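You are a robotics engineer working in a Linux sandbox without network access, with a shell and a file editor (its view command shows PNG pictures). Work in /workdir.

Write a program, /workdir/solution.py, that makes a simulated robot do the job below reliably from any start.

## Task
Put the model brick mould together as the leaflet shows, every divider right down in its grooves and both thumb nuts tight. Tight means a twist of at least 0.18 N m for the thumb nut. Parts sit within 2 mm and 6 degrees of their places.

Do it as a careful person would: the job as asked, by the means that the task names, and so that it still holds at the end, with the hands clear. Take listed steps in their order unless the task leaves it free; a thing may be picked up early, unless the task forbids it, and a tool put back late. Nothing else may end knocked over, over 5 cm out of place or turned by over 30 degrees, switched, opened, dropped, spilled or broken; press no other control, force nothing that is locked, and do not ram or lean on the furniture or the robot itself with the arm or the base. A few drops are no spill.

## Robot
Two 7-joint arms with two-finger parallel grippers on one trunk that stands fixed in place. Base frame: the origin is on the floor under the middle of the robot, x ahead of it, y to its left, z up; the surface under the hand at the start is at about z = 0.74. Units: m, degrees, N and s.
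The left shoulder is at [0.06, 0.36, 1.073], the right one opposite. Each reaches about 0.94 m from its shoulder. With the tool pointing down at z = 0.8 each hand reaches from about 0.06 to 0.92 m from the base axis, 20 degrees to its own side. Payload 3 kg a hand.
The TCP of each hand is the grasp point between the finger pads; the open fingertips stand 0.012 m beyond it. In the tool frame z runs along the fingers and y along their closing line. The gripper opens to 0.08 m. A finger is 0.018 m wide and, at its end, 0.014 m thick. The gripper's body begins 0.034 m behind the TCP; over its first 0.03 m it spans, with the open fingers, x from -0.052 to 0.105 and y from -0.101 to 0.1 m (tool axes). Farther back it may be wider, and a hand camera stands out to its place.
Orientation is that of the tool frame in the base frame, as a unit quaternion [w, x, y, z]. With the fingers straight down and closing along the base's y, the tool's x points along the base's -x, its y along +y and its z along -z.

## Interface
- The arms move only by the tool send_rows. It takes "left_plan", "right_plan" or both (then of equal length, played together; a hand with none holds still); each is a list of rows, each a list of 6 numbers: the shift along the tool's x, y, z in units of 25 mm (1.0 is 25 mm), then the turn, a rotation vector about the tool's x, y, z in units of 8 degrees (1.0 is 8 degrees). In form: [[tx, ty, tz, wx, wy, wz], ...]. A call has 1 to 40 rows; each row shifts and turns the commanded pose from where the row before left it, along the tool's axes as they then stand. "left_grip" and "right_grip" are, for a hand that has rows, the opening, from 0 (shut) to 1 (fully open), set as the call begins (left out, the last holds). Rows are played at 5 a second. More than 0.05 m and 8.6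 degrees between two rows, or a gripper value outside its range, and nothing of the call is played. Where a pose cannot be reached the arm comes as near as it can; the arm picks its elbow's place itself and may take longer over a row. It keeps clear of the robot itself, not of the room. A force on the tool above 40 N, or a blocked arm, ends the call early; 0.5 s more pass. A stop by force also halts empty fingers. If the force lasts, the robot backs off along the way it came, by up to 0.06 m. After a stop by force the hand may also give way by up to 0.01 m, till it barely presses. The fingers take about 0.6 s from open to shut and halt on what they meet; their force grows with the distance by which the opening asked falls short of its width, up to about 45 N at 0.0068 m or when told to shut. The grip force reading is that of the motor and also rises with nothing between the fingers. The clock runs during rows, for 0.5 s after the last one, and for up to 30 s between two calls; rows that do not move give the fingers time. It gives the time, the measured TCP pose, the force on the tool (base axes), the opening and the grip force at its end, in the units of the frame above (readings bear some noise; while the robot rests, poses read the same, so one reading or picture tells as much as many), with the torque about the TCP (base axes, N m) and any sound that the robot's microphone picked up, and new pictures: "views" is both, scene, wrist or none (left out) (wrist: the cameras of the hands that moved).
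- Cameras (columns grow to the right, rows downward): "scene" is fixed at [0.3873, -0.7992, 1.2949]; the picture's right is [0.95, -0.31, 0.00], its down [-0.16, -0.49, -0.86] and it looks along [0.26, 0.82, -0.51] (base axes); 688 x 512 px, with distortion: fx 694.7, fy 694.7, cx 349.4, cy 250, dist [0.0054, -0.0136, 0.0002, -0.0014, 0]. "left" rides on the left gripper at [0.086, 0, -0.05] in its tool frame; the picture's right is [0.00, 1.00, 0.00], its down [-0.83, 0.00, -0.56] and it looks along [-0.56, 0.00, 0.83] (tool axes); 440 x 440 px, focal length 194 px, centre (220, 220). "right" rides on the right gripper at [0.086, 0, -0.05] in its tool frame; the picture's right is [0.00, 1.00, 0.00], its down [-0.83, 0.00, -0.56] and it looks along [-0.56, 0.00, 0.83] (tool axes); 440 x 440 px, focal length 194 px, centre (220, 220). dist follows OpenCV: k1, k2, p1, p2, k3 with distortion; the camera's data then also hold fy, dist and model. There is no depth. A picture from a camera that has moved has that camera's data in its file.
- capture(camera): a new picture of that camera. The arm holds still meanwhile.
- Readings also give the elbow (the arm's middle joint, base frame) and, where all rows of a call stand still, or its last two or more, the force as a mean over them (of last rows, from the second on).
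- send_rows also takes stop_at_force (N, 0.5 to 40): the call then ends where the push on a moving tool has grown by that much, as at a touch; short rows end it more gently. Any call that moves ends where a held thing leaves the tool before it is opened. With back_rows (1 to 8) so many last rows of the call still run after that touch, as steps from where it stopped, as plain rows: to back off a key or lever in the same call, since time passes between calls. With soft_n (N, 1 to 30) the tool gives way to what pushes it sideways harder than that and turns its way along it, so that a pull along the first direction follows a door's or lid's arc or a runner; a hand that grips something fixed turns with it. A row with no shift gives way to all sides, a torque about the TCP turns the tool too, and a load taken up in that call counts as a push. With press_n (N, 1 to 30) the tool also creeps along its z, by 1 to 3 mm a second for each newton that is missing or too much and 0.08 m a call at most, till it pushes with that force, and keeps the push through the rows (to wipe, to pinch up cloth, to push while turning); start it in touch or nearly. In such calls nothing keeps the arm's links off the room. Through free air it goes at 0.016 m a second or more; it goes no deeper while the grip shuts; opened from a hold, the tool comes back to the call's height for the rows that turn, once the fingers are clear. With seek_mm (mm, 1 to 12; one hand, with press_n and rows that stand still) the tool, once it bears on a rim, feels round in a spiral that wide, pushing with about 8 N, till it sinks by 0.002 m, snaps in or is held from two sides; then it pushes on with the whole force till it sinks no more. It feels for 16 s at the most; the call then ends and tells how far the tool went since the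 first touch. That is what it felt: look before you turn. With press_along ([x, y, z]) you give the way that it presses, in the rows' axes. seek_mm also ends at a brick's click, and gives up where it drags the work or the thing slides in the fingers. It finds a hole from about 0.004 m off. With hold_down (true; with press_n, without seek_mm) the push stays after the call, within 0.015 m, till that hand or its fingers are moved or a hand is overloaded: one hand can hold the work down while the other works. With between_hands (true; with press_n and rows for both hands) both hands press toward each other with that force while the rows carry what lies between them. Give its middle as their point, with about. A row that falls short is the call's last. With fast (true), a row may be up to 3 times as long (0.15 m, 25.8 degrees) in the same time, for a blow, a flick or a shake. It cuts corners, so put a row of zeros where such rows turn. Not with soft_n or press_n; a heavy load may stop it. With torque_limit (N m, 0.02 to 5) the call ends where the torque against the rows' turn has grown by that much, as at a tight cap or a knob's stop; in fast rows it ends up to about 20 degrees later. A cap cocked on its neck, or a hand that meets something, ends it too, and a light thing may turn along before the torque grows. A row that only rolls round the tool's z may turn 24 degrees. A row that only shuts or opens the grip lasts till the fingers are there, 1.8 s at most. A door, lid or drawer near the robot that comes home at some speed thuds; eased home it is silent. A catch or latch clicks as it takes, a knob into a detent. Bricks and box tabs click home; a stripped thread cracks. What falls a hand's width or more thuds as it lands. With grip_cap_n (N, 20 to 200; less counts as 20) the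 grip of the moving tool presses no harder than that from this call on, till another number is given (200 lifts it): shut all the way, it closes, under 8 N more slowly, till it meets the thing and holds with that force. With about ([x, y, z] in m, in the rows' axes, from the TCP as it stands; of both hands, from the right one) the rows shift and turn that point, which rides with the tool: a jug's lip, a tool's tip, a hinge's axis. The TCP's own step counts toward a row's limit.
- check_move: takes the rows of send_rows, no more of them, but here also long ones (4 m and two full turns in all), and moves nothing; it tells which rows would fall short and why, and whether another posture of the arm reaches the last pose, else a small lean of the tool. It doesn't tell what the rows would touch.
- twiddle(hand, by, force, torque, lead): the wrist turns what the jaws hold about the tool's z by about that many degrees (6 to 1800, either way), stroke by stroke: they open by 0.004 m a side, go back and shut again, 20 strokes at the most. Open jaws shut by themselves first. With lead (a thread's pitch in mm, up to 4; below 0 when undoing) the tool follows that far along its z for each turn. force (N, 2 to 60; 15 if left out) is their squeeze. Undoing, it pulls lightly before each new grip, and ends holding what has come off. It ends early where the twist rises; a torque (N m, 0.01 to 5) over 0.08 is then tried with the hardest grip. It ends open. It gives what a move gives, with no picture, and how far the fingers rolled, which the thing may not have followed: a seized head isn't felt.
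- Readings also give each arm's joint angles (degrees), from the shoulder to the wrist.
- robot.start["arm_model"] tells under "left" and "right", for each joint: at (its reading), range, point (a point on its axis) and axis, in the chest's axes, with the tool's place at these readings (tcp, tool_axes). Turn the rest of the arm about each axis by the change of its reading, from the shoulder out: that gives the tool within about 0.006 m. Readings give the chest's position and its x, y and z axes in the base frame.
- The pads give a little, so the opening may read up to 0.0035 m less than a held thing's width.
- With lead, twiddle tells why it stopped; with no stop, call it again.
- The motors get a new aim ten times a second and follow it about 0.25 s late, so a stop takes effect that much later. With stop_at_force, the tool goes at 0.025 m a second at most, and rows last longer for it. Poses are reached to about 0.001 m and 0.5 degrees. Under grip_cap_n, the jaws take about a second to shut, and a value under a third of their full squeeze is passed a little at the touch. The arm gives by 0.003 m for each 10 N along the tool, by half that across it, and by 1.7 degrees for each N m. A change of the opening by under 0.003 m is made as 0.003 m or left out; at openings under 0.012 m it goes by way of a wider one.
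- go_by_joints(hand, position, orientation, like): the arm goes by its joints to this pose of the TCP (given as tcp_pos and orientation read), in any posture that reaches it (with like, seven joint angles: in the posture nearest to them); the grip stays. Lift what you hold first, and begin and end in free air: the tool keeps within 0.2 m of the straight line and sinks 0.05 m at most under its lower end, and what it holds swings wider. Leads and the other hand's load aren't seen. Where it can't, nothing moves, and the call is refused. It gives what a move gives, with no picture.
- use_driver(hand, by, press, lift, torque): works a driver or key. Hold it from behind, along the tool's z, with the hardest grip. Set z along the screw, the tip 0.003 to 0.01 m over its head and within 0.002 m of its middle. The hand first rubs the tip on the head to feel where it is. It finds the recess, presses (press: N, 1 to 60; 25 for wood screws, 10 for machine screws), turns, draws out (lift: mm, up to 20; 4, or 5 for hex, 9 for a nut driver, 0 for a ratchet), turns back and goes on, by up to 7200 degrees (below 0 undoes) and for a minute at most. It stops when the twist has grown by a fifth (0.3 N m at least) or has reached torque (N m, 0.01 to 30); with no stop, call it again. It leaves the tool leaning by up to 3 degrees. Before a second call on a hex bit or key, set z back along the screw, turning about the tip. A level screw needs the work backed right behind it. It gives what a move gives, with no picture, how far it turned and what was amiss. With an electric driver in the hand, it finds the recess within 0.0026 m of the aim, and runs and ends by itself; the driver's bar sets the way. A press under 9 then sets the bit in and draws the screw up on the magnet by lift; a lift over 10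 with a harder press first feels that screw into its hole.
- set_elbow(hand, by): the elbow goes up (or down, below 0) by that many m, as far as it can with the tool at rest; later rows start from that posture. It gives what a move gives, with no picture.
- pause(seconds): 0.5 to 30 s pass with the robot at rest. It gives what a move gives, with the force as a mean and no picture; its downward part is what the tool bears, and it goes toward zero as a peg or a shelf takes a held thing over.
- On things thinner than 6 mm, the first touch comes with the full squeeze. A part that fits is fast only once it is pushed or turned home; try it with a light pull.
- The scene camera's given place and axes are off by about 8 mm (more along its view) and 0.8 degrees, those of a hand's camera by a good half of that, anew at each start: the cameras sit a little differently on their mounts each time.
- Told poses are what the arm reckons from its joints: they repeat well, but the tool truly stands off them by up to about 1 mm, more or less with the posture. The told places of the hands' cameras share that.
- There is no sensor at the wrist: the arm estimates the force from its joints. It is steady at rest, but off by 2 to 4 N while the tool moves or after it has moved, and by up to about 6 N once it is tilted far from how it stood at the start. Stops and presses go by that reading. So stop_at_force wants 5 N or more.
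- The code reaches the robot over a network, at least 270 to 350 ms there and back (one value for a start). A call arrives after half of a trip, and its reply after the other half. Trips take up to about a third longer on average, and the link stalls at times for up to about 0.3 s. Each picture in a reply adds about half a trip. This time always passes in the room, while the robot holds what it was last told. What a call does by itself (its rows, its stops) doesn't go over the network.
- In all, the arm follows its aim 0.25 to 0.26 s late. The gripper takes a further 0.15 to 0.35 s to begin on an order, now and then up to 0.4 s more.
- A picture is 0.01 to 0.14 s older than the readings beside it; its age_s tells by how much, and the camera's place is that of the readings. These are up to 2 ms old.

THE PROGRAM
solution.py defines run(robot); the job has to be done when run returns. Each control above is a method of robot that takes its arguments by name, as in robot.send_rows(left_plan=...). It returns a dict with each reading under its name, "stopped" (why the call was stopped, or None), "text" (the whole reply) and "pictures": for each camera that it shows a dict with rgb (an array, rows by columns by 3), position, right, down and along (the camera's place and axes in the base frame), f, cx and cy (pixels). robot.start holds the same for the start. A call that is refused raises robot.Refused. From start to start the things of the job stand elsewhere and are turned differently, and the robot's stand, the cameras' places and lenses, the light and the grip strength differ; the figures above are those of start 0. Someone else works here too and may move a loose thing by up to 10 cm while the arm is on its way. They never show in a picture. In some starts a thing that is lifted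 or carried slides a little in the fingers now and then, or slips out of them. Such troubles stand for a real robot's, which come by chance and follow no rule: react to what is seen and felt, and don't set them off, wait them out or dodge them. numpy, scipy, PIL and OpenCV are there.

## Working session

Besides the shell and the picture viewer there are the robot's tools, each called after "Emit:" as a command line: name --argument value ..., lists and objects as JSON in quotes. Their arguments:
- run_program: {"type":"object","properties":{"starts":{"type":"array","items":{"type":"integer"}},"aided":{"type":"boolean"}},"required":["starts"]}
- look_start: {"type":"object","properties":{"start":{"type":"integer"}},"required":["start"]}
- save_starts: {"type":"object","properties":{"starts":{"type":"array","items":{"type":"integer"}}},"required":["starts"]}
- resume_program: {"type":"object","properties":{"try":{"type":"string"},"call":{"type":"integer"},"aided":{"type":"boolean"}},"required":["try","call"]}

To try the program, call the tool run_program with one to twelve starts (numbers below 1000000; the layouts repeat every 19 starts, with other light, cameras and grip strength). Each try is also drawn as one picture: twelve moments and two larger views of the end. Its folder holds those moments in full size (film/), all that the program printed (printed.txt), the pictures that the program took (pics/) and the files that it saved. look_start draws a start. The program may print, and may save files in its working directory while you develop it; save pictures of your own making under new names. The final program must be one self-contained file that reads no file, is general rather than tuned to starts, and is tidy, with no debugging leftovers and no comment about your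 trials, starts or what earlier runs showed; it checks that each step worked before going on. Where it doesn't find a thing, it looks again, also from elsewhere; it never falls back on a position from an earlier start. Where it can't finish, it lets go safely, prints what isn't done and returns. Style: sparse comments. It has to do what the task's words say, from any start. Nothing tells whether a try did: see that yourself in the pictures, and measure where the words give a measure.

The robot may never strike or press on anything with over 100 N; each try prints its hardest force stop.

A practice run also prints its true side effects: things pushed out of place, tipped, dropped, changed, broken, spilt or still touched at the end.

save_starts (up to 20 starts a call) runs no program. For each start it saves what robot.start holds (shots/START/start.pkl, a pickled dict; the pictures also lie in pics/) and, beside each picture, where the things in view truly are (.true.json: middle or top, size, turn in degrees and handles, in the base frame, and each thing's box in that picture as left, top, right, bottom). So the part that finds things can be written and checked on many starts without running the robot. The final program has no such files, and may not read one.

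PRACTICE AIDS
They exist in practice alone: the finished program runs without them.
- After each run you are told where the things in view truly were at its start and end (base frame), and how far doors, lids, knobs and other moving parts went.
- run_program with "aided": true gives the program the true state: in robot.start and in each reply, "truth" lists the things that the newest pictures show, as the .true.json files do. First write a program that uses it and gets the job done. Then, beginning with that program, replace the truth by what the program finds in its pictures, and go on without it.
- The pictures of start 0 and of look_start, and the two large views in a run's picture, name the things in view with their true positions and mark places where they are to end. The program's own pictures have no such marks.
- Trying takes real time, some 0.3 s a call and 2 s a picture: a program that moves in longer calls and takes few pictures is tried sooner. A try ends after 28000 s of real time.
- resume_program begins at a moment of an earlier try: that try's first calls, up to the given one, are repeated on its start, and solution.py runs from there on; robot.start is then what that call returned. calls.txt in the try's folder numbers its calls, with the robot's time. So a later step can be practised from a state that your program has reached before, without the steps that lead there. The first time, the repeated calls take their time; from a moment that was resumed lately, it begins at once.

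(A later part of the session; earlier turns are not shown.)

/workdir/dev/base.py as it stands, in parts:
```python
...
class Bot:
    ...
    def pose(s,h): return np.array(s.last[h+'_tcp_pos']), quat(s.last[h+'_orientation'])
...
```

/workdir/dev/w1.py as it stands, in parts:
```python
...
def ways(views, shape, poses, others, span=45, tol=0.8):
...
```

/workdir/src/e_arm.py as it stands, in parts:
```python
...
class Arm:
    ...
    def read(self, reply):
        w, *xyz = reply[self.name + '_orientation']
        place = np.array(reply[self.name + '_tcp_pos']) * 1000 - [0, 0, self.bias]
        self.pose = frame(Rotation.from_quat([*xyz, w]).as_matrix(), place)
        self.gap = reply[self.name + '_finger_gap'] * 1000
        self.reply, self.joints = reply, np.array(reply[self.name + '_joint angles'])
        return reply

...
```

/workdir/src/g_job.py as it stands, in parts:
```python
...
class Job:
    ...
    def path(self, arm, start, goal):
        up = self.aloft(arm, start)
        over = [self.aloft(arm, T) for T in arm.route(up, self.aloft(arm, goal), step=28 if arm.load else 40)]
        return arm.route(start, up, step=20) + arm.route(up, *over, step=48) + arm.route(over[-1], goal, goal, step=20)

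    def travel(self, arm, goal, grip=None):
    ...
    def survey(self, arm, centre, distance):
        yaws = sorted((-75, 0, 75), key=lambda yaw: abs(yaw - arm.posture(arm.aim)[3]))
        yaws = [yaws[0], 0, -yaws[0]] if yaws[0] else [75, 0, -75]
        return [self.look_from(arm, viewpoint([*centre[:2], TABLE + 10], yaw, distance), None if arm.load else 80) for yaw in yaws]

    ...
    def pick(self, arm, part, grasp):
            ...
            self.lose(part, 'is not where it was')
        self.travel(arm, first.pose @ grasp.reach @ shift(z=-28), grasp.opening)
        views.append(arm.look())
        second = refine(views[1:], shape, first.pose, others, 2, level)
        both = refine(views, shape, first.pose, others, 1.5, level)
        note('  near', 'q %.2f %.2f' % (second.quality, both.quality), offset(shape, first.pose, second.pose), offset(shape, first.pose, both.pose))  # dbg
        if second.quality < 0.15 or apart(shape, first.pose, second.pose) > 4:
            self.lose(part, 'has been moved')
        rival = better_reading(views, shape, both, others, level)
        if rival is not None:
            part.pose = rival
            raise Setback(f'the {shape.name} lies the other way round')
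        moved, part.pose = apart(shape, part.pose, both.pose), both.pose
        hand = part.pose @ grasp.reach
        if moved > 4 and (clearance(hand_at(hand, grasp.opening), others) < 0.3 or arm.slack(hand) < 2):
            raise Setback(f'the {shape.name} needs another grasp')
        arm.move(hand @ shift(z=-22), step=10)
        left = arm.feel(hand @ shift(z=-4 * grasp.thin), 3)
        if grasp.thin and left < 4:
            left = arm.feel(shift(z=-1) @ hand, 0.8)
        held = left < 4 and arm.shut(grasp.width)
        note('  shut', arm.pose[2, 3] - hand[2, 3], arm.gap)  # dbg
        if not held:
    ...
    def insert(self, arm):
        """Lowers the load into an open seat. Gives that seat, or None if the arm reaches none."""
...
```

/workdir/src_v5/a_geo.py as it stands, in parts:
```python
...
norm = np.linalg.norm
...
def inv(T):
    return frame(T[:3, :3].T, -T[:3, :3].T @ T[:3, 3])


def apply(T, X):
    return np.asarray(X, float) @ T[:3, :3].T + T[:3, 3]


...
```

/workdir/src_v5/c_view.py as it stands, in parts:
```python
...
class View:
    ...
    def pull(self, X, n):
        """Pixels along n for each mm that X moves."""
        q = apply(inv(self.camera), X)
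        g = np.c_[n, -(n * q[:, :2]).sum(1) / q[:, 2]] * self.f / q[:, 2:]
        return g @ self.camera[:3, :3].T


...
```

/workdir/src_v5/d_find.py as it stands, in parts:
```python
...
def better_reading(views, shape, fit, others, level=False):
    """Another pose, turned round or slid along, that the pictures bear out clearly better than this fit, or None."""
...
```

```bash
cd /workdir; cat src/e_arm.py src/f_plan.py; cat dev/w1.py
```

```text
# ---------------------------------------------------------------- arms

ROW = np.array([25, 25, 25, 8, 8, 8.0])


class Setback(Exception):
    """A step didn't work; the job looks again and goes on."""


class Arm:
    """Rows count from the pose last commanded, so the arm keeps that pose as `aim`.

    `load` is the part in the fingers, with its pose in the hand's frame.
    """

    def __init__(self, robot, name):
        self.robot, self.name = robot, name
        self.side = 1 if name == 'left' else -1
        self.shoulder = np.array([60.0, 360 * self.side, 1073])
        self.home = shift(590, 480 * self.side, 930) @ DOWN
        self.mount, self.skew, self.bias, self.table_colour = MOUNT, np.zeros(6), 0.0, None
        self.load = self.grasp = None
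        self.read(robot.start)
        self.aim, self.rest_joints = self.pose, self.joints

    def read(self, reply):
        w, *xyz = reply[self.name + '_orientation']
        place = np.array(reply[self.name + '_tcp_pos']) * 1000 - [0, 0, self.bias]
        self.pose = frame(Rotation.from_quat([*xyz, w]).as_matrix(), place)
        self.gap = reply[self.name + '_finger_gap'] * 1000
        self.reply, self.joints = reply, np.array(reply[self.name + '_joint angles'])
        return reply

    def holds(self, width):
        return max(width - 3.6, 1.5) < self.gap < width + 2 and self.reply[self.name + '_grip_force'] > 5

    def middle_yaw(self, T):
        d = T[:3, 3] - 207 * T[:3, 2] - self.shoulder
        return np.degrees(np.arctan2(d[1], d[0])) - 45 * self.side

    def posture(self, T):
        """Place, yaw within the wrist's range, and lean about the base's x and y."""
        up = T @ DOWN
        axis = np.cross([0, 0, 1], up[:3, 2])
        lean = axis / max(norm(axis), 1e-9) * slant(up)
        middle = self.middle_yaw(T)
        yaw = middle + wrap(heading(twist(np.r_[0, 0, 0, -lean]) @ up) - middle)
        return np.r_[T[:3, 3], yaw, lean[:2]]

    def slack(self, T):
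        """How many mm of reach are left at this pose; negative beyond the wrist's range, too."""
        d = T[:3, 3] - 207 * T[:3, 2] - self.shoulder
        a = d @ T[:3, 2]
        wrist = 155 - abs(self.posture(T)[3] - self.middle_yaw(T))
        return min(719.4 - np.hypot(a, norm(d - a * T[:3, 2]) - 88), 2 * wrist, 260 + self.side * T[1, 3])

    def route(self, start, *goals, step=40):
        poses = [start]
        for goal in goals:
            a, b = self.posture(poses[-1]), self.posture(goal)
            n = int(max(1, np.ceil(norm((b - a)[:3]) / step), np.ceil((abs(b - a)[3] + norm((b - a)[4:])) / 8)))
            poses += [twist(np.r_[q[:3], q[4:], 0]) @ turn('z', q[3]) @ DOWN for q in np.linspace(a, b, n + 1)[1:]]
        return poses[1:]

    def rows(self, poses):
        return {self.name + '_plan': [(untwist(inv(a) @ b) / ROW).tolist() for a, b in zip([self.aim] + poses, poses)]}

    def can_follow(self, poses):
        poses = poses[::-1][::-(-len(poses) // 40)][::-1]
        reply = self.robot.check_move(**self.rows(poses))
        note('check', self.name, reply['text'][:150].replace('\n', '|'))  # dbg
        return not any('fall short' in key for key in reply)

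    def wound_up(self):
        return abs(self.joints[[0, 2, 4]]).max() > 90 or self.joints[5] < -5

    def unwind(self):
        """Takes the arm back to its first posture, high over its own side of the table, if there is a way."""
        self.go(*(frame(self.aim[:3, :3], place) for place in ([*self.aim[:2, 3], 1000], [520, 350 * self.side, 1020])))
        note('unwind', self.name, self.joints, self.posture(self.pose))  # dbg
        for x, y, z in ((0.58, 0.3, 1.13), (0.52, 0.35, 1.02), (0.52, 0.2, 1.1), (0.52, 0.46, 1.1)):
            with contextlib.suppress(self.robot.Refused):
                self.read(self.robot.go_by_joints(hand=self.name, position=[x, y * self.side, z], orientation=[0, 0, 1, 0],
                                                  like=self.rest_joints.tolist()))
                note('  unwound', self.joints, self.posture(self.pose), self.reply['stopped'])  # dbg
                self.aim = self.pose
                return

    def tuck(self):
        """Raises an elbow that has swung out towards the walls."""
        if self.side * self.reply[self.name + '_elbow'][1] > 0.49:
            before = self.reply[self.name + '_elbow'], self.joints, self.reply['time']  # dbg
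            self.read(self.robot.set_elbow(hand=self.name, by=0.25))
            note('tuck', self.name, *before, '->', self.reply[self.name + '_elbow'], self.joints, self.reply['time'], untwist(inv(self.aim) @ self.pose), self.reply['stopped'])  # dbg

    def play(self, poses, grip=None, **options):
        """Sends the hand through these poses. True if it got there."""
        if grip is not None:
            options[self.name + '_grip'] = float(np.clip(grip / 80, 0, 1))
        for i in range(0, len(poses), 40):
            part = poses[i:i + 40]
            reply = self.read(self.robot.send_rows(**self.rows(part), **options))
            cut_short = reply['stopped'] or 'press_n' in options or any('out of reach' in key for key in reply)
            self.aim = self.pose if cut_short else part[-1]
            astray = reply['stopped'] or norm(untwist(inv(self.pose) @ part[-1])) > 8
            if astray or cut_short: note('  stop', self.name, reply['time'], (self.pose - part[-1])[:3, 3], reply[self.name + '_ft_force'], self.gap, str(reply['stopped'])[:90], 'press' * ('press_n' in options))  # dbg
            if self.load and not self.holds(self.grasp.width):
                raise Setback(f'the {self.load.shape.name} slipped out of the fingers')
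            if astray:
                return False
        return True

    def go(self, *goals, step=40, **options):
        poses = self.route(self.aim, *goals, step=step)
        return self.play(poses + poses[-1:], **options)

    def move(self, *goals, **options):
        if not self.go(*goals, **options):
            raise Setback(f'the {self.name} hand did not get there')

    def feel(self, goal, step=1.5, force=7):
        """Goes slowly and ends at a touch. Gives the way that was left."""
        self.go(goal, step=step, stop_at_force=force)
        return norm((self.pose - goal)[:3, 3])

    def grip(self, opening):
        return self.play([self.aim] * 3, grip=opening)

    def shut(self, width):
        """Closes on a part, the last of the way from rest. A stop by force halts the fingers, hence the second order."""
        if 18 < width + 4 < self.gap - 4:
            self.grip(width + 4)
        if not self.grip(0):
            self.grip(0)
        return self.holds(width)

    def let_go(self, opening):
        self.load = None
        self.grip(opening)

    def twiddle(self, **options):
        """Screws the thing between the fingers in. True if it came to resist."""
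        reason = str(self.read(self.robot.twiddle(hand=self.name, **options))['stopped'])
        self.aim = self.pose
        note('  twiddle', options, self.reply['time'], self.reply.get('fingers rolled'), reason, self.pose[:3, 3], self.gap)  # dbg
        slipped = re.search(r'at about ([\d.]+) N m', reason)
        return 'torque asked for' in reason or bool(slipped) and float(slipped[1]) > 0.8 * options['torque']

    def look(self, free=True):
        view = View(self, self.robot.capture(camera=self.name)['pictures'][self.name])
        view.tag, view.truth = self.robot.count, self.robot.truth  # dbg
        if free:
            self.aim = view.tool
        return view


def viewpoint(target, yaw, distance, pitch=0.0):
    """The hand pose whose camera looks at the target from that distance."""
    camera = upright(*target, yaw) @ DOWN @ turn('y', pitch) @ frame(MOUNT[:3, :3])
    return camera @ shift(z=-distance) @ inv(MOUNT)


# ---------------------------------------------------------------- choosing grasps

# `hold` is the hand's pose in the part's frame once shut; `reach` the one it comes in, maybe rolled.
Grasp = collections.namedtuple('Grasp', 'cost hold reach width opening thin fitting')
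Contact = collections.namedtuple('Contact', 'cost frame width deepest fitting')


@functools.cache
def contacts(shape):
    """All ways of pinching a part, as hand frames with their origin at the contact."""
    found, axes = {}, np.eye(3)
    for k, (axis, width, deepest, points) in enumerate(shape.pinches):
        y, z = axes[axis], axes[1] if axis == 2 else -axes[2]
        for twin, point, angle, side in itertools.product(shape.twins, points, range(-180, 180, 15), (0, 180)):
            T = twin @ frame(np.c_[np.cross(y, z), y, z], point) @ turn('y', angle) @ turn('z', side)
            fitting = k == 0 and abs(angle) <= (0 if shape is NUT else 30)
            slope = 0 if shape is NUT and axis == 2 else abs((angle + 45) % 90 - 45)
            cost, key = 0.5 * slope + 0.15 * abs(point[0]) + 3 * (not fitting), tuple(T.round(3).flat)
            if fitting or key not in found:
                found[key] = Contact(cost, T, width, deepest, fitting)
    return list(found.values())


def strain(arm, hand):
    """How awkward a pose is for an arm; infinite out of reach."""
    slack = arm.slack(hand)
    if slack < 3:
        return np.inf
    return 0.8 * max(0, 20 - slack) + 0.1 * slant(hand @ DOWN) + 0.02 * abs(arm.posture(hand)[3] - arm.middle_yaw(hand))


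def widest(hand, width, others, margins):
    """The widest of these openings that leaves the fingers room, and that room."""
    best = (-np.inf, 0)
    for margin in margins:
        opening = min(width + 2 * margin, 80)
        room = clearance(hand_at(hand, opening), others, 2.5)
        if room > best[0] + 0.3:
            best = room, opening
        if room >= 2.5:
            break
    return best[::-1]


def make_grasp(contact, roll, part, others, seated=None):
    """The deepest grasp at this contact for which there is room, at the seat too if one is given."""
    shape, width = part.shape, contact.width
    back = -contact.frame[:3, 2]
    above = min((shape.bounds[int(b > 0), k] - contact.frame[k, 3]) / b for k, b in enumerate(back) if abs(b) > 0.01)
    for deep in [contact.deepest] + [d for d in (4.6, 3.2, 2.2, 1.3, 0.3, -0.7) if d < contact.deepest]:
        bite = deep + above - width / 2 * np.sin(np.radians(abs(roll)))
        reach, hold = (contact.frame @ turn('x', r) @ shift(z=deep - 12) for r in (roll, 0))
        if bite < 2.3:
            break
        if min(clearance(hand_at(part.pose @ reach, width + 4), others, 1),
               clearance(hand_at(hold, width + 4), [(shape, np.eye(4))], 1)) < 0.45:
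            continue
        if seated and clearance(hand_at(seated[0] @ hold, width + 3.5), seated[1], 1) < 0.8:
            continue
        opening, room = widest(part.pose @ reach, width, others, (8, 5, 3, 2))
        leaflet = clearance(hand_at(part.pose @ reach, opening)[:1], others)
        cost = 25 / bite + 2 * (2.5 - room) + 12 / (opening - width) + 2 * (10 - leaflet)
        return Grasp(cost, hold, reach, width, opening, bite < 5, contact.fitting)


def approaches(arms, part, fitting):
    """Cost, arm, contact and roll of each way in which a hand reaches the part from above."""
    found = []
    for contact in contacts(part.shape):
        if contact.fitting < fitting or (part.pose @ contact.frame)[2, 2] > -0.6:
            continue
        for arm, roll in itertools.product(arms, (0,) if in_holder(*part) else (0, -6, 6, -11, 11, -15, 15)):
            cost = contact.cost + abs(roll) + strain(arm, part.pose @ contact.frame @ turn('x', roll) @ shift(z=-6))
            if cost < np.inf:
                found.append((cost, arm, contact, roll))
    return sorted(found, key=lambda f: f[0])


def seatings(arm, shape, hold, plate, seats):
    """Cost, seat and the part's pose on the plate for each seat that the arm reaches with this hold."""
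    options = [(strain(arm, plate @ seat @ twin @ hold), seat, seat @ twin)
               for seat in seats for twin in shape.twins if (twin @ hold)[2, 2] < -0.8]
    return sorted((o for o in options if o[0] < np.inf), key=lambda o: o[0])


def best_pick(arms, part, others, extra, plate=None, seats=None):
    """The best (arm, grasp): one that can fit the part if seats are given. `extra` adds to a grasp's cost."""
    best, least = None, np.inf
    for cost, arm, contact, roll in approaches(arms, part, seats is not None):
        if cost + 3 > least:
            break
        seated = None
        if seats is not None:
            options = seatings(arm, part.shape, contact.frame @ shift(z=-6), plate, seats)
            if not options or cost + options[0][0] + 3 > least:
                continue
            cost, seated = cost + options[0][0], (plate @ options[0][2], others)
        grasp = make_grasp(contact, roll, part, others, seated)
        if grasp and cost + grasp.cost < least:
            cost += grasp.cost + extra(arm, grasp)
            if cost < least:
                best, least = (arm, grasp), cost
    return best


def best_drag(arms, part, others):
    """Arm, pose and shift with which the shut fingertips pull a part out into the open, or None."""
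    shape, X = part.shape, apply(part.pose, part.shape.points)
    tall = [(s, T) for s, T in others if s not in (DESK, BOARD)]
    least = min(clearance([(shape, shift(z=1.5) @ part.pose)], others), 0) - 0.5
    ways = []
    for angle in range(0, 360, 15):
        for length in range(10, 101, 10):
            way = shift(*apply(turn('z', angle), [length, 0, 0]))
            moved, x = [(shape, shift(z=1.5) @ way @ part.pose)], apply(way, part.middle)[0]
            if clearance(moved, others) < least or x < 400:
                break
            ways.append((clearance(moved, tall, 60) + 0.1 * min(length, 50) - 0.03 * length - 0.1 * max(x - 650, 0), way))
    touches = []
    for offset in (0, -0.25, 0.25):
        for spot in apply(part.pose, shape.middle + offset * np.diag(shape.bounds[1] - shape.bounds[0])):
            under = X[norm((X - spot)[:, :2], axis=1) < 9]
            for arm, yaw, lean in itertools.product(arms, range(0, 360, 30), (0, -25, 25)) if len(under) else ():
                hand = upright(*spot[:2], under[:, 2].max(), yaw) @ DOWN @ turn('y', lean) @ shift(9 * np.sign(lean), 0, -12)
                touches.append((strain(arm, hand) + 20 * abs(offset), arm, hand))
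    touches = [t[1:] for t in sorted(touches, key=lambda t: t[0]) if t[0] < np.inf and clearance(hand_at(t[2], 0), others, 2) > 1.5]
    for _, way in sorted(ways, key=lambda w: -w[0])[:40]:
        for arm, hand in touches[:60]:
            path = [shift(*way[:3, 3] * k / 4) @ hand for k in (4, 3, 2, 1)]
            if arm.slack(path[0]) > 3 and all(clearance(hand_at(T, 0), others, 2) > 1.5 for T in path):
                return arm, hand, way


def best_take(taker, shape, given, plate, seats, mould, tried=()):
    """Cost and grasp with which a second hand takes a part over so as to fit it, or to stand it up."""
    best, giver = (np.inf, None), hand_at(given.hold, given.width + 12)
    for contact in sorted((c for c in contacts(shape) if c.fitting), key=lambda c: c.cost):
        hold = contact.frame @ shift(z=contact.deepest - 12 - 9 * norm(contact.frame[:2, 2]) - 3.5 * (shape is NUT))
        if contact.cost > best[0] or hold[:3, 2] @ given.hold[:3, 2] > 0.3 or any(np.allclose(hold, T) for T in tried):
            continue
        options = [o for o in seatings(taker, shape, hold, plate, seats)[:1]
                   if clearance(hand_at(plate @ o[2] @ hold, contact.width + 3.5), mould, 1) > 0.8]
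        cost = contact.cost + (options[0][0] if options else np.inf if shape in HOLDERS else 25)
        if cost < best[0]:
            opening = min(contact.width + 14, 80)
            hands = [hand_at(hold @ shift(z=-back), opening) for back in (0, 20, 45)]
            palms = min(clearance(hands[0][:1], giver, 25), clearance(hands[0], giver[:1], 25))
            cost += 0.6 * (25 - palms)
            fingers = min(clearance(hand, giver, 6) for hand in hands) if palms > 7 and cost < best[0] else 0
            cost += 2 * (6 - fingers)
            if fingers > 2 and cost < best[0]:
                best = cost, Grasp(cost, hold, hold, contact.width, opening, False, True)
    return best


def meetings(giver, taker, given, taken, place):
    """Poses of the part in the air at which both hands can hold it, the easiest first."""
    z1, z2 = given[:3, 2], taken[:3, 2]
    across = (z1 - z2) / norm(z1 - z2)
    down = z1 + z2 if norm(z1 + z2) > 0.2 else np.cross(across, given[:3, 0])
    down = down / norm(down)
    base = frame(np.c_[[giver.side, 0, 0], [0, -giver.side, 0], [0, 0, -1]] @ np.c_[np.cross(across, down), across, down].T)
    base = base @ shift(*-(given[:3, 3] + taken[:3, 3]) / 2)
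    options = []
    for yaw, tip, swing in itertools.product((0, -25, 25, -50, 50), (0, -15, 15), range(-180, 180, 20)):
        pose = shift(*place) @ turn('z', yaw) @ turn('x', tip) @ turn('y', swing) @ base
        hands = ((giver, pose @ given), (taker, pose @ taken))
        if all(slant(T @ DOWN) < 96 and arm.slack(T) > 25 for arm, T in hands):
            options.append((sum(strain(arm, T) + 0.3 * max(0, 90 - arm.slack(T)) for arm, T in hands)
                            + 0.1 * (abs(yaw) + abs(tip)), pose))
    return [pose for _, pose in sorted(options, key=lambda o: o[0])]
import sys,re,os; sys.path.insert(0,'/workdir/dev')
from sn import *
from multiprocessing import Pool
def ways(views, shape, poses, others, span=45, tol=0.8):
    slides, found = np.arange(-span, span + 0.1, 0.6), []
    for pose in poses:
        total = np.zeros(len(slides))
        for view in views:
            X, _, n, rim, share = view.outline(shape, pose, others)
            rim &= ~view.shows(view.project(X) + 2 * n, [(s, T) for s, T in others if s.tint == shape.tint])
            eye = m.apply(m.inv(pose), view.camera[:3, 3])
            ray, rims = (m.apply(m.inv(pose), X) - eye)[:, 1:], (shape.corners[:4] - eye)[:, 1:]
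            detail = abs(ray @ (rims[:, ::-1] * [1, -1]).T).min(1) > tol * np.linalg.norm(ray, axis=1)
            if detail.any():
                uv = view.project(X[detail] + slides[:, None, None] * pose[:3, 0])
                merit = np.array([view.merits(at, n[detail], rim[detail], shape.tint, 1)[:, 2] for at in uv])
                total += (merit * (m.lookup(view.blind.astype(np.float32), uv) == 0)) @ share[detail]
        found.append((total.max(), pose @ m.shift(slides[total.argmax()])))
    return found
def one(name):
    out=[]
    try: R=Run(name)
    except Exception as e: return out
    L=open(R.d+'/dbg.txt').read().split('\n')
    for i,l in enumerate(L):
        g=re.match(r'pick (rail|spine) \w+ (\d+)',l)
        if not g or not L[i+1].startswith('  near') or not L[i+2].startswith('  ways'): continue
        shape={'rail':m.RAIL,'spine':m.SPINE}[g[1]]; t=int(g[2]); job=R.job(t)
        t2=next(k for k in range(t+1,t+9) if R.L[k][2]['pictures']); V=R.views(job,[t,t2])
        if not V[0].truth: continue
        near=V[-1].hand[:3,3]
        try: c,yaw,tilt=truth_pose(V[1],shape,near)
        except Exception: continue
        if tilt>3: continue
        pose=m.upright(*c,yaw)@m.shift(*-shape.middle)
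        others=[x for x in job.things() if not(isinstance(x,m.Thing) and np.linalg.norm(x.middle-c)<30)]
        level=m.lies_level(shape,pose,others); both=m.refine(V,shape,pose,others,1.5,level); P=m.flips(shape,both.pose)
        r=[name,t,g[1]]
        for f in (m.ways_round,ways,lambda *a:ways(*a,tol=1.3)):
            W=f(V,shape,P,others); r+=[round(W[0][0]),round(max(v for v,T in W[1:])),round((m.inv(both.pose)@W[0][1])[0,3])]
        out.append(r)
    return out
if __name__=='__main__':
    names=[os.path.basename(d) for p in sys.argv[1:] for d in sorted(glob.glob('/workdir/runs/'+p))]
    rows=sum(Pool(2).map(one,names),[])
    for kind in('rail','spine'):
        A=np.array([r[3:] for r in rows if r[2]==kind]); print(kind,len(A))
        for k in range(3):
            d=A[:,3*k]-A[:,3*k+1]; print('  margin',np.sort(d)[:6],np.median(d),'own',np.percentile(A[:,3*k],[5,50]),'slid',(abs(A[:,3*k+2])>8).sum())
    for r in rows:
        if min(r[3]-r[4],r[6]-r[7])<8: print(r)
```

```bash
cd /workdir; export OMP_NUM_THREADS=1 OPENBLAS_NUM_THREADS=1; python3 - <<'E'
s=open('dev/w1.py').read()
s=s.replace("def ways(views, shape, poses, others, span=45, tol=0.8):","def ways(views, shape, poses, others, span=45, tol=0.8, par=0.4):")
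s=s.replace("            detail = abs(ray @ (rims[:, ::-1] * [1, -1]).T).min(1) > tol * np.linalg.norm(ray, axis=1)\n",
"""            half=(shape.bounds[1]-shape.bounds[0])/2
            detail = (abs(m.apply(m.inv(pose), X) - shape.middle) < half - 0.1)[:, 1:].any(1)
            g=view.pull(X,n); across=abs(g@pose[:3,0])/np.linalg.norm(g,axis=1)
            detail &= (abs(ray @ (rims[:, ::-1] * [1, -1]).T).min(1) > tol * np.linalg.norm(ray, axis=1)) | (across>par)
""")
s=s.replace("for f in (m.ways_round,ways,lambda *a:ways(*a,tol=1.3)):","for f in (m.ways_round,lambda *a:ways(*a,tol=99,par=0.15),lambda *a:ways(*a,tol=99,par=0.3),lambda *a:ways(*a,tol=1.0,par=0.3),lambda *a:ways(*a,tol=1.0,par=0.5)):")
s=s.replace("for k in range(3):","for k in range(5):")
s=s.replace("        if min(r[3]-r[4],r[6]-r[7])<8: print(r)","        if r[3]-r[4]<0: print(r)")
open('dev/w1.py','w').write(s)
E
time python3 dev/w1.py '019*' '022*' '025*' '027*' '028*' 2>&1 | cut -c1-200 | head -40
```

```text
rail 69
  margin [-53 -46 -36 -27 -26 -17] 27.0 own [33.2 75. ] slid 1
  margin [-7 -7 -5 -3 -3  4] 11.0 own [ 7.4 25. ] slid 0
  margin [-6 -6 -6 -3 -2  1] 10.0 own [ 3.2 23. ] slid 0
  margin [-7 -7 -4 -3  1  2] 10.0 own [ 4.4 26. ] slid 0
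  margin [-7 -7 -4 -3 -2 -1] 8.0 own [ 3.4 20. ] slid 0
spine 32
  margin [21 25 27 33 39 45] 64.5 own [60.5 81.5] slid 0
  margin [ 2  6  8  9  9 10] 15.5 own [11.6 20. ] slid 0
  margin [1 3 5 6 6 8] 12.5 own [ 9.6 17. ] slid 0
  margin [1 3 5 6 6 8] 13.0 own [ 9.6 17. ] slid 0
  margin [0 1 1 4 4 5] 10.5 own [ 5.5 14. ] slid 0
['019_start58', 207, 'rail', 85, 102, 0, 34, 19, 0, 26, 13, 0, 27, 15, 0, 23, 13, 0]
['019_start59', 90, 'rail', 27, 53, 0, -1, 4, 0, -4, 2, 0, 0, 4, 0, -1, 3, 0]
['028_start73', 106, 'rail', 100, 136, 0, 43, 31, 0, 37, 24, 0, 37, 24, 0, 31, 19, 0]
['028_start73', 118, 'rail', 98, 125, 0, 45, 34, 0, 37, 28, 0, 40, 30, 0, 33, 24, 0]
['028_start75', 104, 'rail', 91, 99, 0, 46, 26, 0, 39, 22, 0, 46, 29, 0, 39, 24, 0]
['028_start78', 60, 'rail', 8, 54, 39, 0, 3, 0, -6, -4, 0, 0, -2, 0, 0, -2, 0]
['028_start78', 66, 'rail', 21, 74, 0, 8, 15, 0, -3, 3, 0, -1, 6, 0, -2, 5, 0]
['028_start78', 72, 'rail', 28, 30, 0, 7, 14, 0, 2, 8, 0, 2, 9, 0, 1, 8, 0]
['028_start78', 95, 'rail', 82, 95, 0, 34, 19, 0, 30, 15, 0, 35, 20, 0, 27, 16, 0]
real	3m13.311s
user	5m47.231s
sys	0m1.891s
```

```bash
cd /workdir; cat dev/sn.py; grep -n -A1 "^judge rail" runs/028_start73/dbg.txt | cut -c1-200; grep -n -B1 "^found rail" runs/028_start73/dbg.txt | cut -c1-200; grep -h -B1 "^found rail" runs/02[5-8]*/dbg.txt | grep ways | cut -c1-100 | head -70 | tr '\n' ' '
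```

```text
import sys,time; sys.path.insert(0,'/workdir/dev')
from st import *
m.note=lambda *a:None; m.snapshot=lambda *a:None
class Run:
    def __init__(s,name):
        s.d='/workdir/runs/'+name; s.name=name; s.L=rawlog(s.d); s.snaps=[]
        with open(s.d+'/snap.pkl','rb') as f:
            while True:
                try: s.snaps.append(pickle.load(f))
                except EOFError: break
    def job(s,call):
        d=[x for x in s.snaps if x['call']<=call] or s.snaps[:1]; d=d[-1]
        job=m.Job(types.SimpleNamespace(start=s.L[0][2])); m.restore(job,d); return job
    def views(s,job,tags):
        out=[]
        for t in tags:
            if s.L[t][2]['pictures'] and t: out.append(view_at(s.L,t,job.arms['left' in s.L[t][2]['pictures']]))
        return out
def truth_pose(v,shape,near):
    c=[t for t in v.truth if t['name'].endswith(shape.name)]
    t=min(c,key=lambda t:np.linalg.norm(np.array(t['centre'])*1000-near)); return np.array(t['centre'])*1000,t['yaw'],t['tilt']
import re
def pseudo(d):
    """a first snapshot for runs that kept none"""
    S=states(d); txt=open(d+'/dbg.txt').read(); num=lambda s:[float(x) for x in re.findall(r'-?\d+\.?\d*',s)]
    fixed=[('desk',m.shift(z=740))]
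    for l in txt.split('\n'):
        if l.startswith('board'): v=num(l); fixed.append(('board',m.upright(v[1],v[2],740,v[4])))
        if l.startswith('leaflet'): v=num(l); lf=m.upright(*v[:4])@m.turn('y',34); fixed.append(('leaflet',lf))
    arms=[]
    for n in('right','left'):
        s=next(s for s in S if s.arm==n); arms.append(dict(mount=s.mount,skew=getattr(s,'skew',np.zeros(6)),bias=s.bias,table_colour=s.colour))
    return dict(call=34,plate=S[0].plate,leaflet=lf,fixed=fixed,loose=[],built=[],todo=[(s.name,T) for s,T in m.SEATS],last_seen=None,arms=arms)
_init=Run.__init__
def init(s,name):
    if glob.glob('/workdir/runs/'+name+'/snap.pkl'): return _init(s,name)
    s.d='/workdir/runs/'+name; s.name=name; s.L=rawlog(s.d); s.snaps=[pseudo(s.d)]; s.only_first=True
Run.__init__=init
def surveys(R):
    """(tags, centre, distance) of each set of three views about one point"""
    caps=[(i,h,p) for i,(n,k,r) in enumerate(R.L) if i for h,p in r['pictures'].items()]; out=[]; k=0
    while k+2<len(caps):
        t=caps[k:k+3]; P=[np.array(p['position'])*1000 for _,_,p in t]; A=[np.array(p['along']) for _,_,p in t]
        D=[(750-p[2])/a[2] for p,a in zip(P,A)]; C=[p+d*a for p,d,a in zip(P,D,A)]; Y=[np.degrees(np.arctan2(a[1],a[0])) for a in A]
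        if len({h for _,h,_ in t})==1 and t[2][0]-t[0][0]<7 and min(D)>170 and np.ptp(D)<12 and np.ptp(C,axis=0).max()<70 and all(abs(m.wrap(Y[i]-Y[i+1]))>35 for i in(0,1)):
            out.append(([i for i,_,_ in t],np.median(C,0),np.mean(D))); k+=3
        else: k+=1
    return out
def cases(R):
    for tags,c,D in surveys(R):
        first=tags[0]<R.snaps[0]['call']
        if not first and getattr(R,'only_first',0): return
        job=R.job(tags[0])
        if first: job.loose=[]; job.fixed=[(s,T) for s,T in job.fixed if s not in m.HOLDERS.values()]
        V=R.views(job,tags); shapes=list(m.PARTS[1:]+m.PARTS[:1]) if first else [job.todo[0][0]]; rad=170 if first else 0.7*D
        if first: c=min((T[:3,3] for s,T in job.fixed if s is m.BOARD),key=lambda p:np.linalg.norm(p-c))
        true={}
        for v in V:
            for t in v.truth or []:
                for s in m.PARTS:
                    p=np.array(t['centre'])*1000
                    if t['name'].endswith(s.name) and not any(q is s and np.linalg.norm(m.apply(T,q.middle)-p)<8 for q,T in job.things()): true[tuple(p.round(-1))+(s.name,)]=(s,p,t.get('yaw'),t.get('tilt'))
        true=list(true.values()); want=[t for t in true if t[0] in shapes and abs(t[1]-c)[:2].max()<rad-15]
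        yield types.SimpleNamespace(R=R,tags=tags,job=job,V=V,shapes=shapes,c=c,rad=rad,first=first,true=true,want=want)
65:judge rail 86 [-0.2 -0.3  0.5  0.1  0.1  0.2] apart 0.9 q [0.73] | plate err [ 0.7  0.2 -0.5] rel err [ 0.3 -0.6  1.2] true [ -0.5 -24.7  25. ]
66-  ways 139 0 [-55, 61, 23]
--
94:judge rail 135 [-0.2 -0.3  0.2  0.5 -0.1  0.1] apart 0.7 q [0.67] | plate err [ 0.8 -0.2  0.5] rel err [ 0.4 -0.7  1. ] true [-0.2 26.  25. ]
95-  ways 143 0 [16, 67, 92]
14-  ways [(39, 0, 0), (144, 0, 1)]
15:found rail [ 815.5 -170.   762.2] 0 top 5122 q 0.87
16-  ways [(66, 0, 0), (143, 0, 0)]
17:found rail [ 750.1 -170.1  762.3] 0 top 4440 q 0.85
  ways [(7, 0, 0), (123, 0, 1)]   ways [(34, 0, -1), (120, 0, 1)]   ways [(9, 0, -1), (124, 0, 1)]   ways [(49, 0, -1), (134, 0, 1)]   ways [(126, 0, 0), (4, 0, 0)]   ways [(140, 0, 0), (27, 0, 0)]   ways [(112, 0, 0), (1, 0, 1)]   ways [(111, 0, -1), (28, 0, 1)]   ways [(179, 2, 0), (-28, 178, 0), (109, 178, -1), (46, 2, 0)]   ways [(142, 1, 0), (-32, 179, -1), (75, 179, -1), (36, 1, 1)]   ways [(121, 0, 0), (-25, 180, 0), (73, 180, 0), (23, 0, 0)]   ways [(160, 0, 0), (37, 0, 0)]   ways [(70, 0, 0), (157, 0, 0)]   ways [(120, 0, 0), (2, 0, 0)]   ways [(8, 0, 0), (117, 0, 0)]   ways [(27, 0, 0), (146, 0, 1)]   ways [(56, 0, 0), (140, 0, 0)]   ways [(158, 0, 0), (1, 180, -1), (122, 180, 1), (31, 0, 1)]   ways [(17, 0, 0), (129, 0, 0)]   ways [(45, 0, 0), (146, 0, 0)]   ways [(47, 0, 0), (151, 0, 1)]   ways [(75, 0, -1), (149, 0, 1)]   ways [(97, 0, 0), (-8, 0, 0)]   ways [(96, 0, 0), (20, 0, 1)]   ways [(39, 0, 0), (144, 0, 1)]   ways [(66, 0, 0), (143, 0, 0)]   ways [(6, 0, 0), (116, 0, 0)]   ways [(36, 0, 0), (120, 0, 0)]   ways [(128, 0, 0), (11, 0, 0)]   ways [(130, 0, 0), (39, 0, 0)]   ways [(30, 0, 0), (146, 0, 0)]   ways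 [(52, 0, 0), (139, 0, 0)]   ways [(125, 0, 0), (14, 0, 0)]   ways [(47, 0, 0), (148, 0, 1)]   ways [(60, 0, 0), (-51, 0, 1)]   ways [(69, 0, -1), (147, 0, 1)]   ways [(27, 0, 0), (142, 0, 1)]   ways [(63, 0, 0), (150, 0, 0)]   ways [(146, 0, 0), (32, 0, 0)]   ways [(63, 0, 0), (144, 0, 0)] 
```

```bash
cd /workdir; cp -r src src_v6; cat dev/ed.py | head -20; python3 - <<'E'
import sys; sys.path.insert(0,'dev')
p='src/g_job.py'; s=open(p).read()
old="""        rival = better_reading(views, shape, both, others, level)
        if rival is not None:
"""
new="""        rival = better_reading(views, shape, both, others, level)
        if rival is not None and shape.long:  # seen from straight above, grooves are easily mistaken
            hover = arm.aim
            rival = better_reading(self.survey(arm, part.middle, 220), shape, both, others)
            self.travel(arm, hover, grasp.opening)
        if rival is not None:
"""
assert s.count(old)==1
open(p,'w').write(s.replace(old,new))
E
cat > dev/unused.py <<'E'
import ast,sys,re,collections
s=open(sys.argv[1]).read(); t=ast.parse(s)
uses=collections.Counter()
for n in ast.walk(t):
    if isinstance(n,ast.Name) and isinstance(n.ctx,ast.Load): uses[n.id]+=1
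    if isinstance(n,ast.Attribute) and isinstance(n.ctx,ast.Load): uses[n.attr]+=1
for n in ast.walk(t):
    if isinstance(n,(ast.FunctionDef,ast.ClassDef)) and not uses[n.name] and not n.name.startswith('__'): print('def',n.name)
    if isinstance(n,ast.Attribute) and isinstance(n.ctx,ast.Store) and not uses[n.attr]: print('attr',n.attr)
    if isinstance(n,(ast.Import,ast.ImportFrom)):
        for a in n.names:
            if not uses[a.asname or a.name]: print('import',a.name)
for n in t.body:
    if isinstance(n,ast.Assign):
        for x in ast.walk(n):
            if isinstance(x,ast.Name) and isinstance(x.ctx,ast.Store) and not uses[x.id]: print('global',x.id)
for f in ast.walk(t):
    if isinstance(f,ast.FunctionDef):
        L={x.id for x in ast.walk(f) if isinstance(x,ast.Name) and isinstance(x.ctx,ast.Load)}
        for x in ast.walk(f):
            if isinstance(x,ast.Name) and isinstance(x.ctx,ast.Store) and x.id not in L and x.id!='_': print('local',f.name,x.id)
            if isinstance(x,ast.arg) and x.arg not in L and x.arg!='self': print('arg',f.name,x.arg)
for i,l in enumerate(s.split('\n')):
    if len(l)>120: print('long',i+1,len(l),l.strip()[:60])
E
cat > dev/final.sh <<'E'
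#!/bin/bash
cd /workdir; cat src/*.py | grep -v '# dbg$' > ${1:-solution.py}; python3 -m py_compile ${1:-solution.py}
E
chmod +x dev/final.sh; dev/final.sh /tmp/final.py; python3 dev/unused.py /tmp/final.py; wc /tmp/final.py
```

```text
def sub(p,a,b,cnt=1):
    p='/workdir/src/'+p+'.py'; s=open(p).read(); assert a in s,(p,a); open(p,'w').write(s.replace(a,b,cnt))
def between(p,a,b,new):
    p='/workdir/src/'+p+'.py'; s=open(p).read(); i=s.index(a); j=s.index(b,i) if b else len(s); open(p,'w').write(s[:i]+new+s[j:])
def ground
local search x
local drag left
local put_down left
local insert attempt
arg doubt arm
long 205 121 """Points spread over the surface, from the middle, and thei
long 247 134 [(0, 20, 6, [(0, 0, 32)]), (0, 20, 3.2, [(0, 0, 35)]), (0, 4
long 307 127 """One picture of a hand camera. `tool` is the hand's pose a
long 388 124 for boxes, pose, P in [(hand_boxes(self.gap), self.hand, X),
long 416 123 total = total + cv2.remap(image, at.astype(np.float32), None
long 560 121 rim[rim] = ~view.shows((uv + 2 * n)[rim], [(s, S) for s, S i
long 631 124 return ((abs(y) < 200) & (x > -22) & (x < 34)) * np.sign(x +
long 935 123 self.read(self.robot.go_by_joints(hand=self.name, position=[
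long 978 121 """Closes on a part, the last of the way from rest. A stop b
long 1126 122 ways.append((clearance(moved, tall, 60) + 0.1 * min(length, 
long 1132 125 hand = upright(*spot[:2], under[:, 2].max(), yaw) @ DOWN @ t
long 1134 132 touches = [t[1:] for t in sorted(touches, key=lambda t: t[0]
long 1170 124 base = frame(np.c_[[giver.side, 0, 0], [0, -giver.side, 0], 
long 1203 124 return [(shape, self.plate @ T) for shape, T in [(PLATE, np.
long 1228 122 ceiling = max([TABLE + 57] + [apply(T, s.corners)[:, 2].max(
long 1269 131 return [self.look_from(arm, viewpoint([*centre[:2], TABLE + 
long 1481 129 options.append((strain(arm, hand) + slant(hand @ DOWN) + 0.1
long 1593 122 poses = [centre @ upright(sway * np.sin(a), across * np.sin(
long 1650 123 starts = [pose @ shift(z=2) @ turn('x', lean) @ shift(z=-2) 
long 1706 132 passed = best_pick(self.arms, part, others, lambda arm, gras
 1773 11375 88079 /tmp/final.py
```

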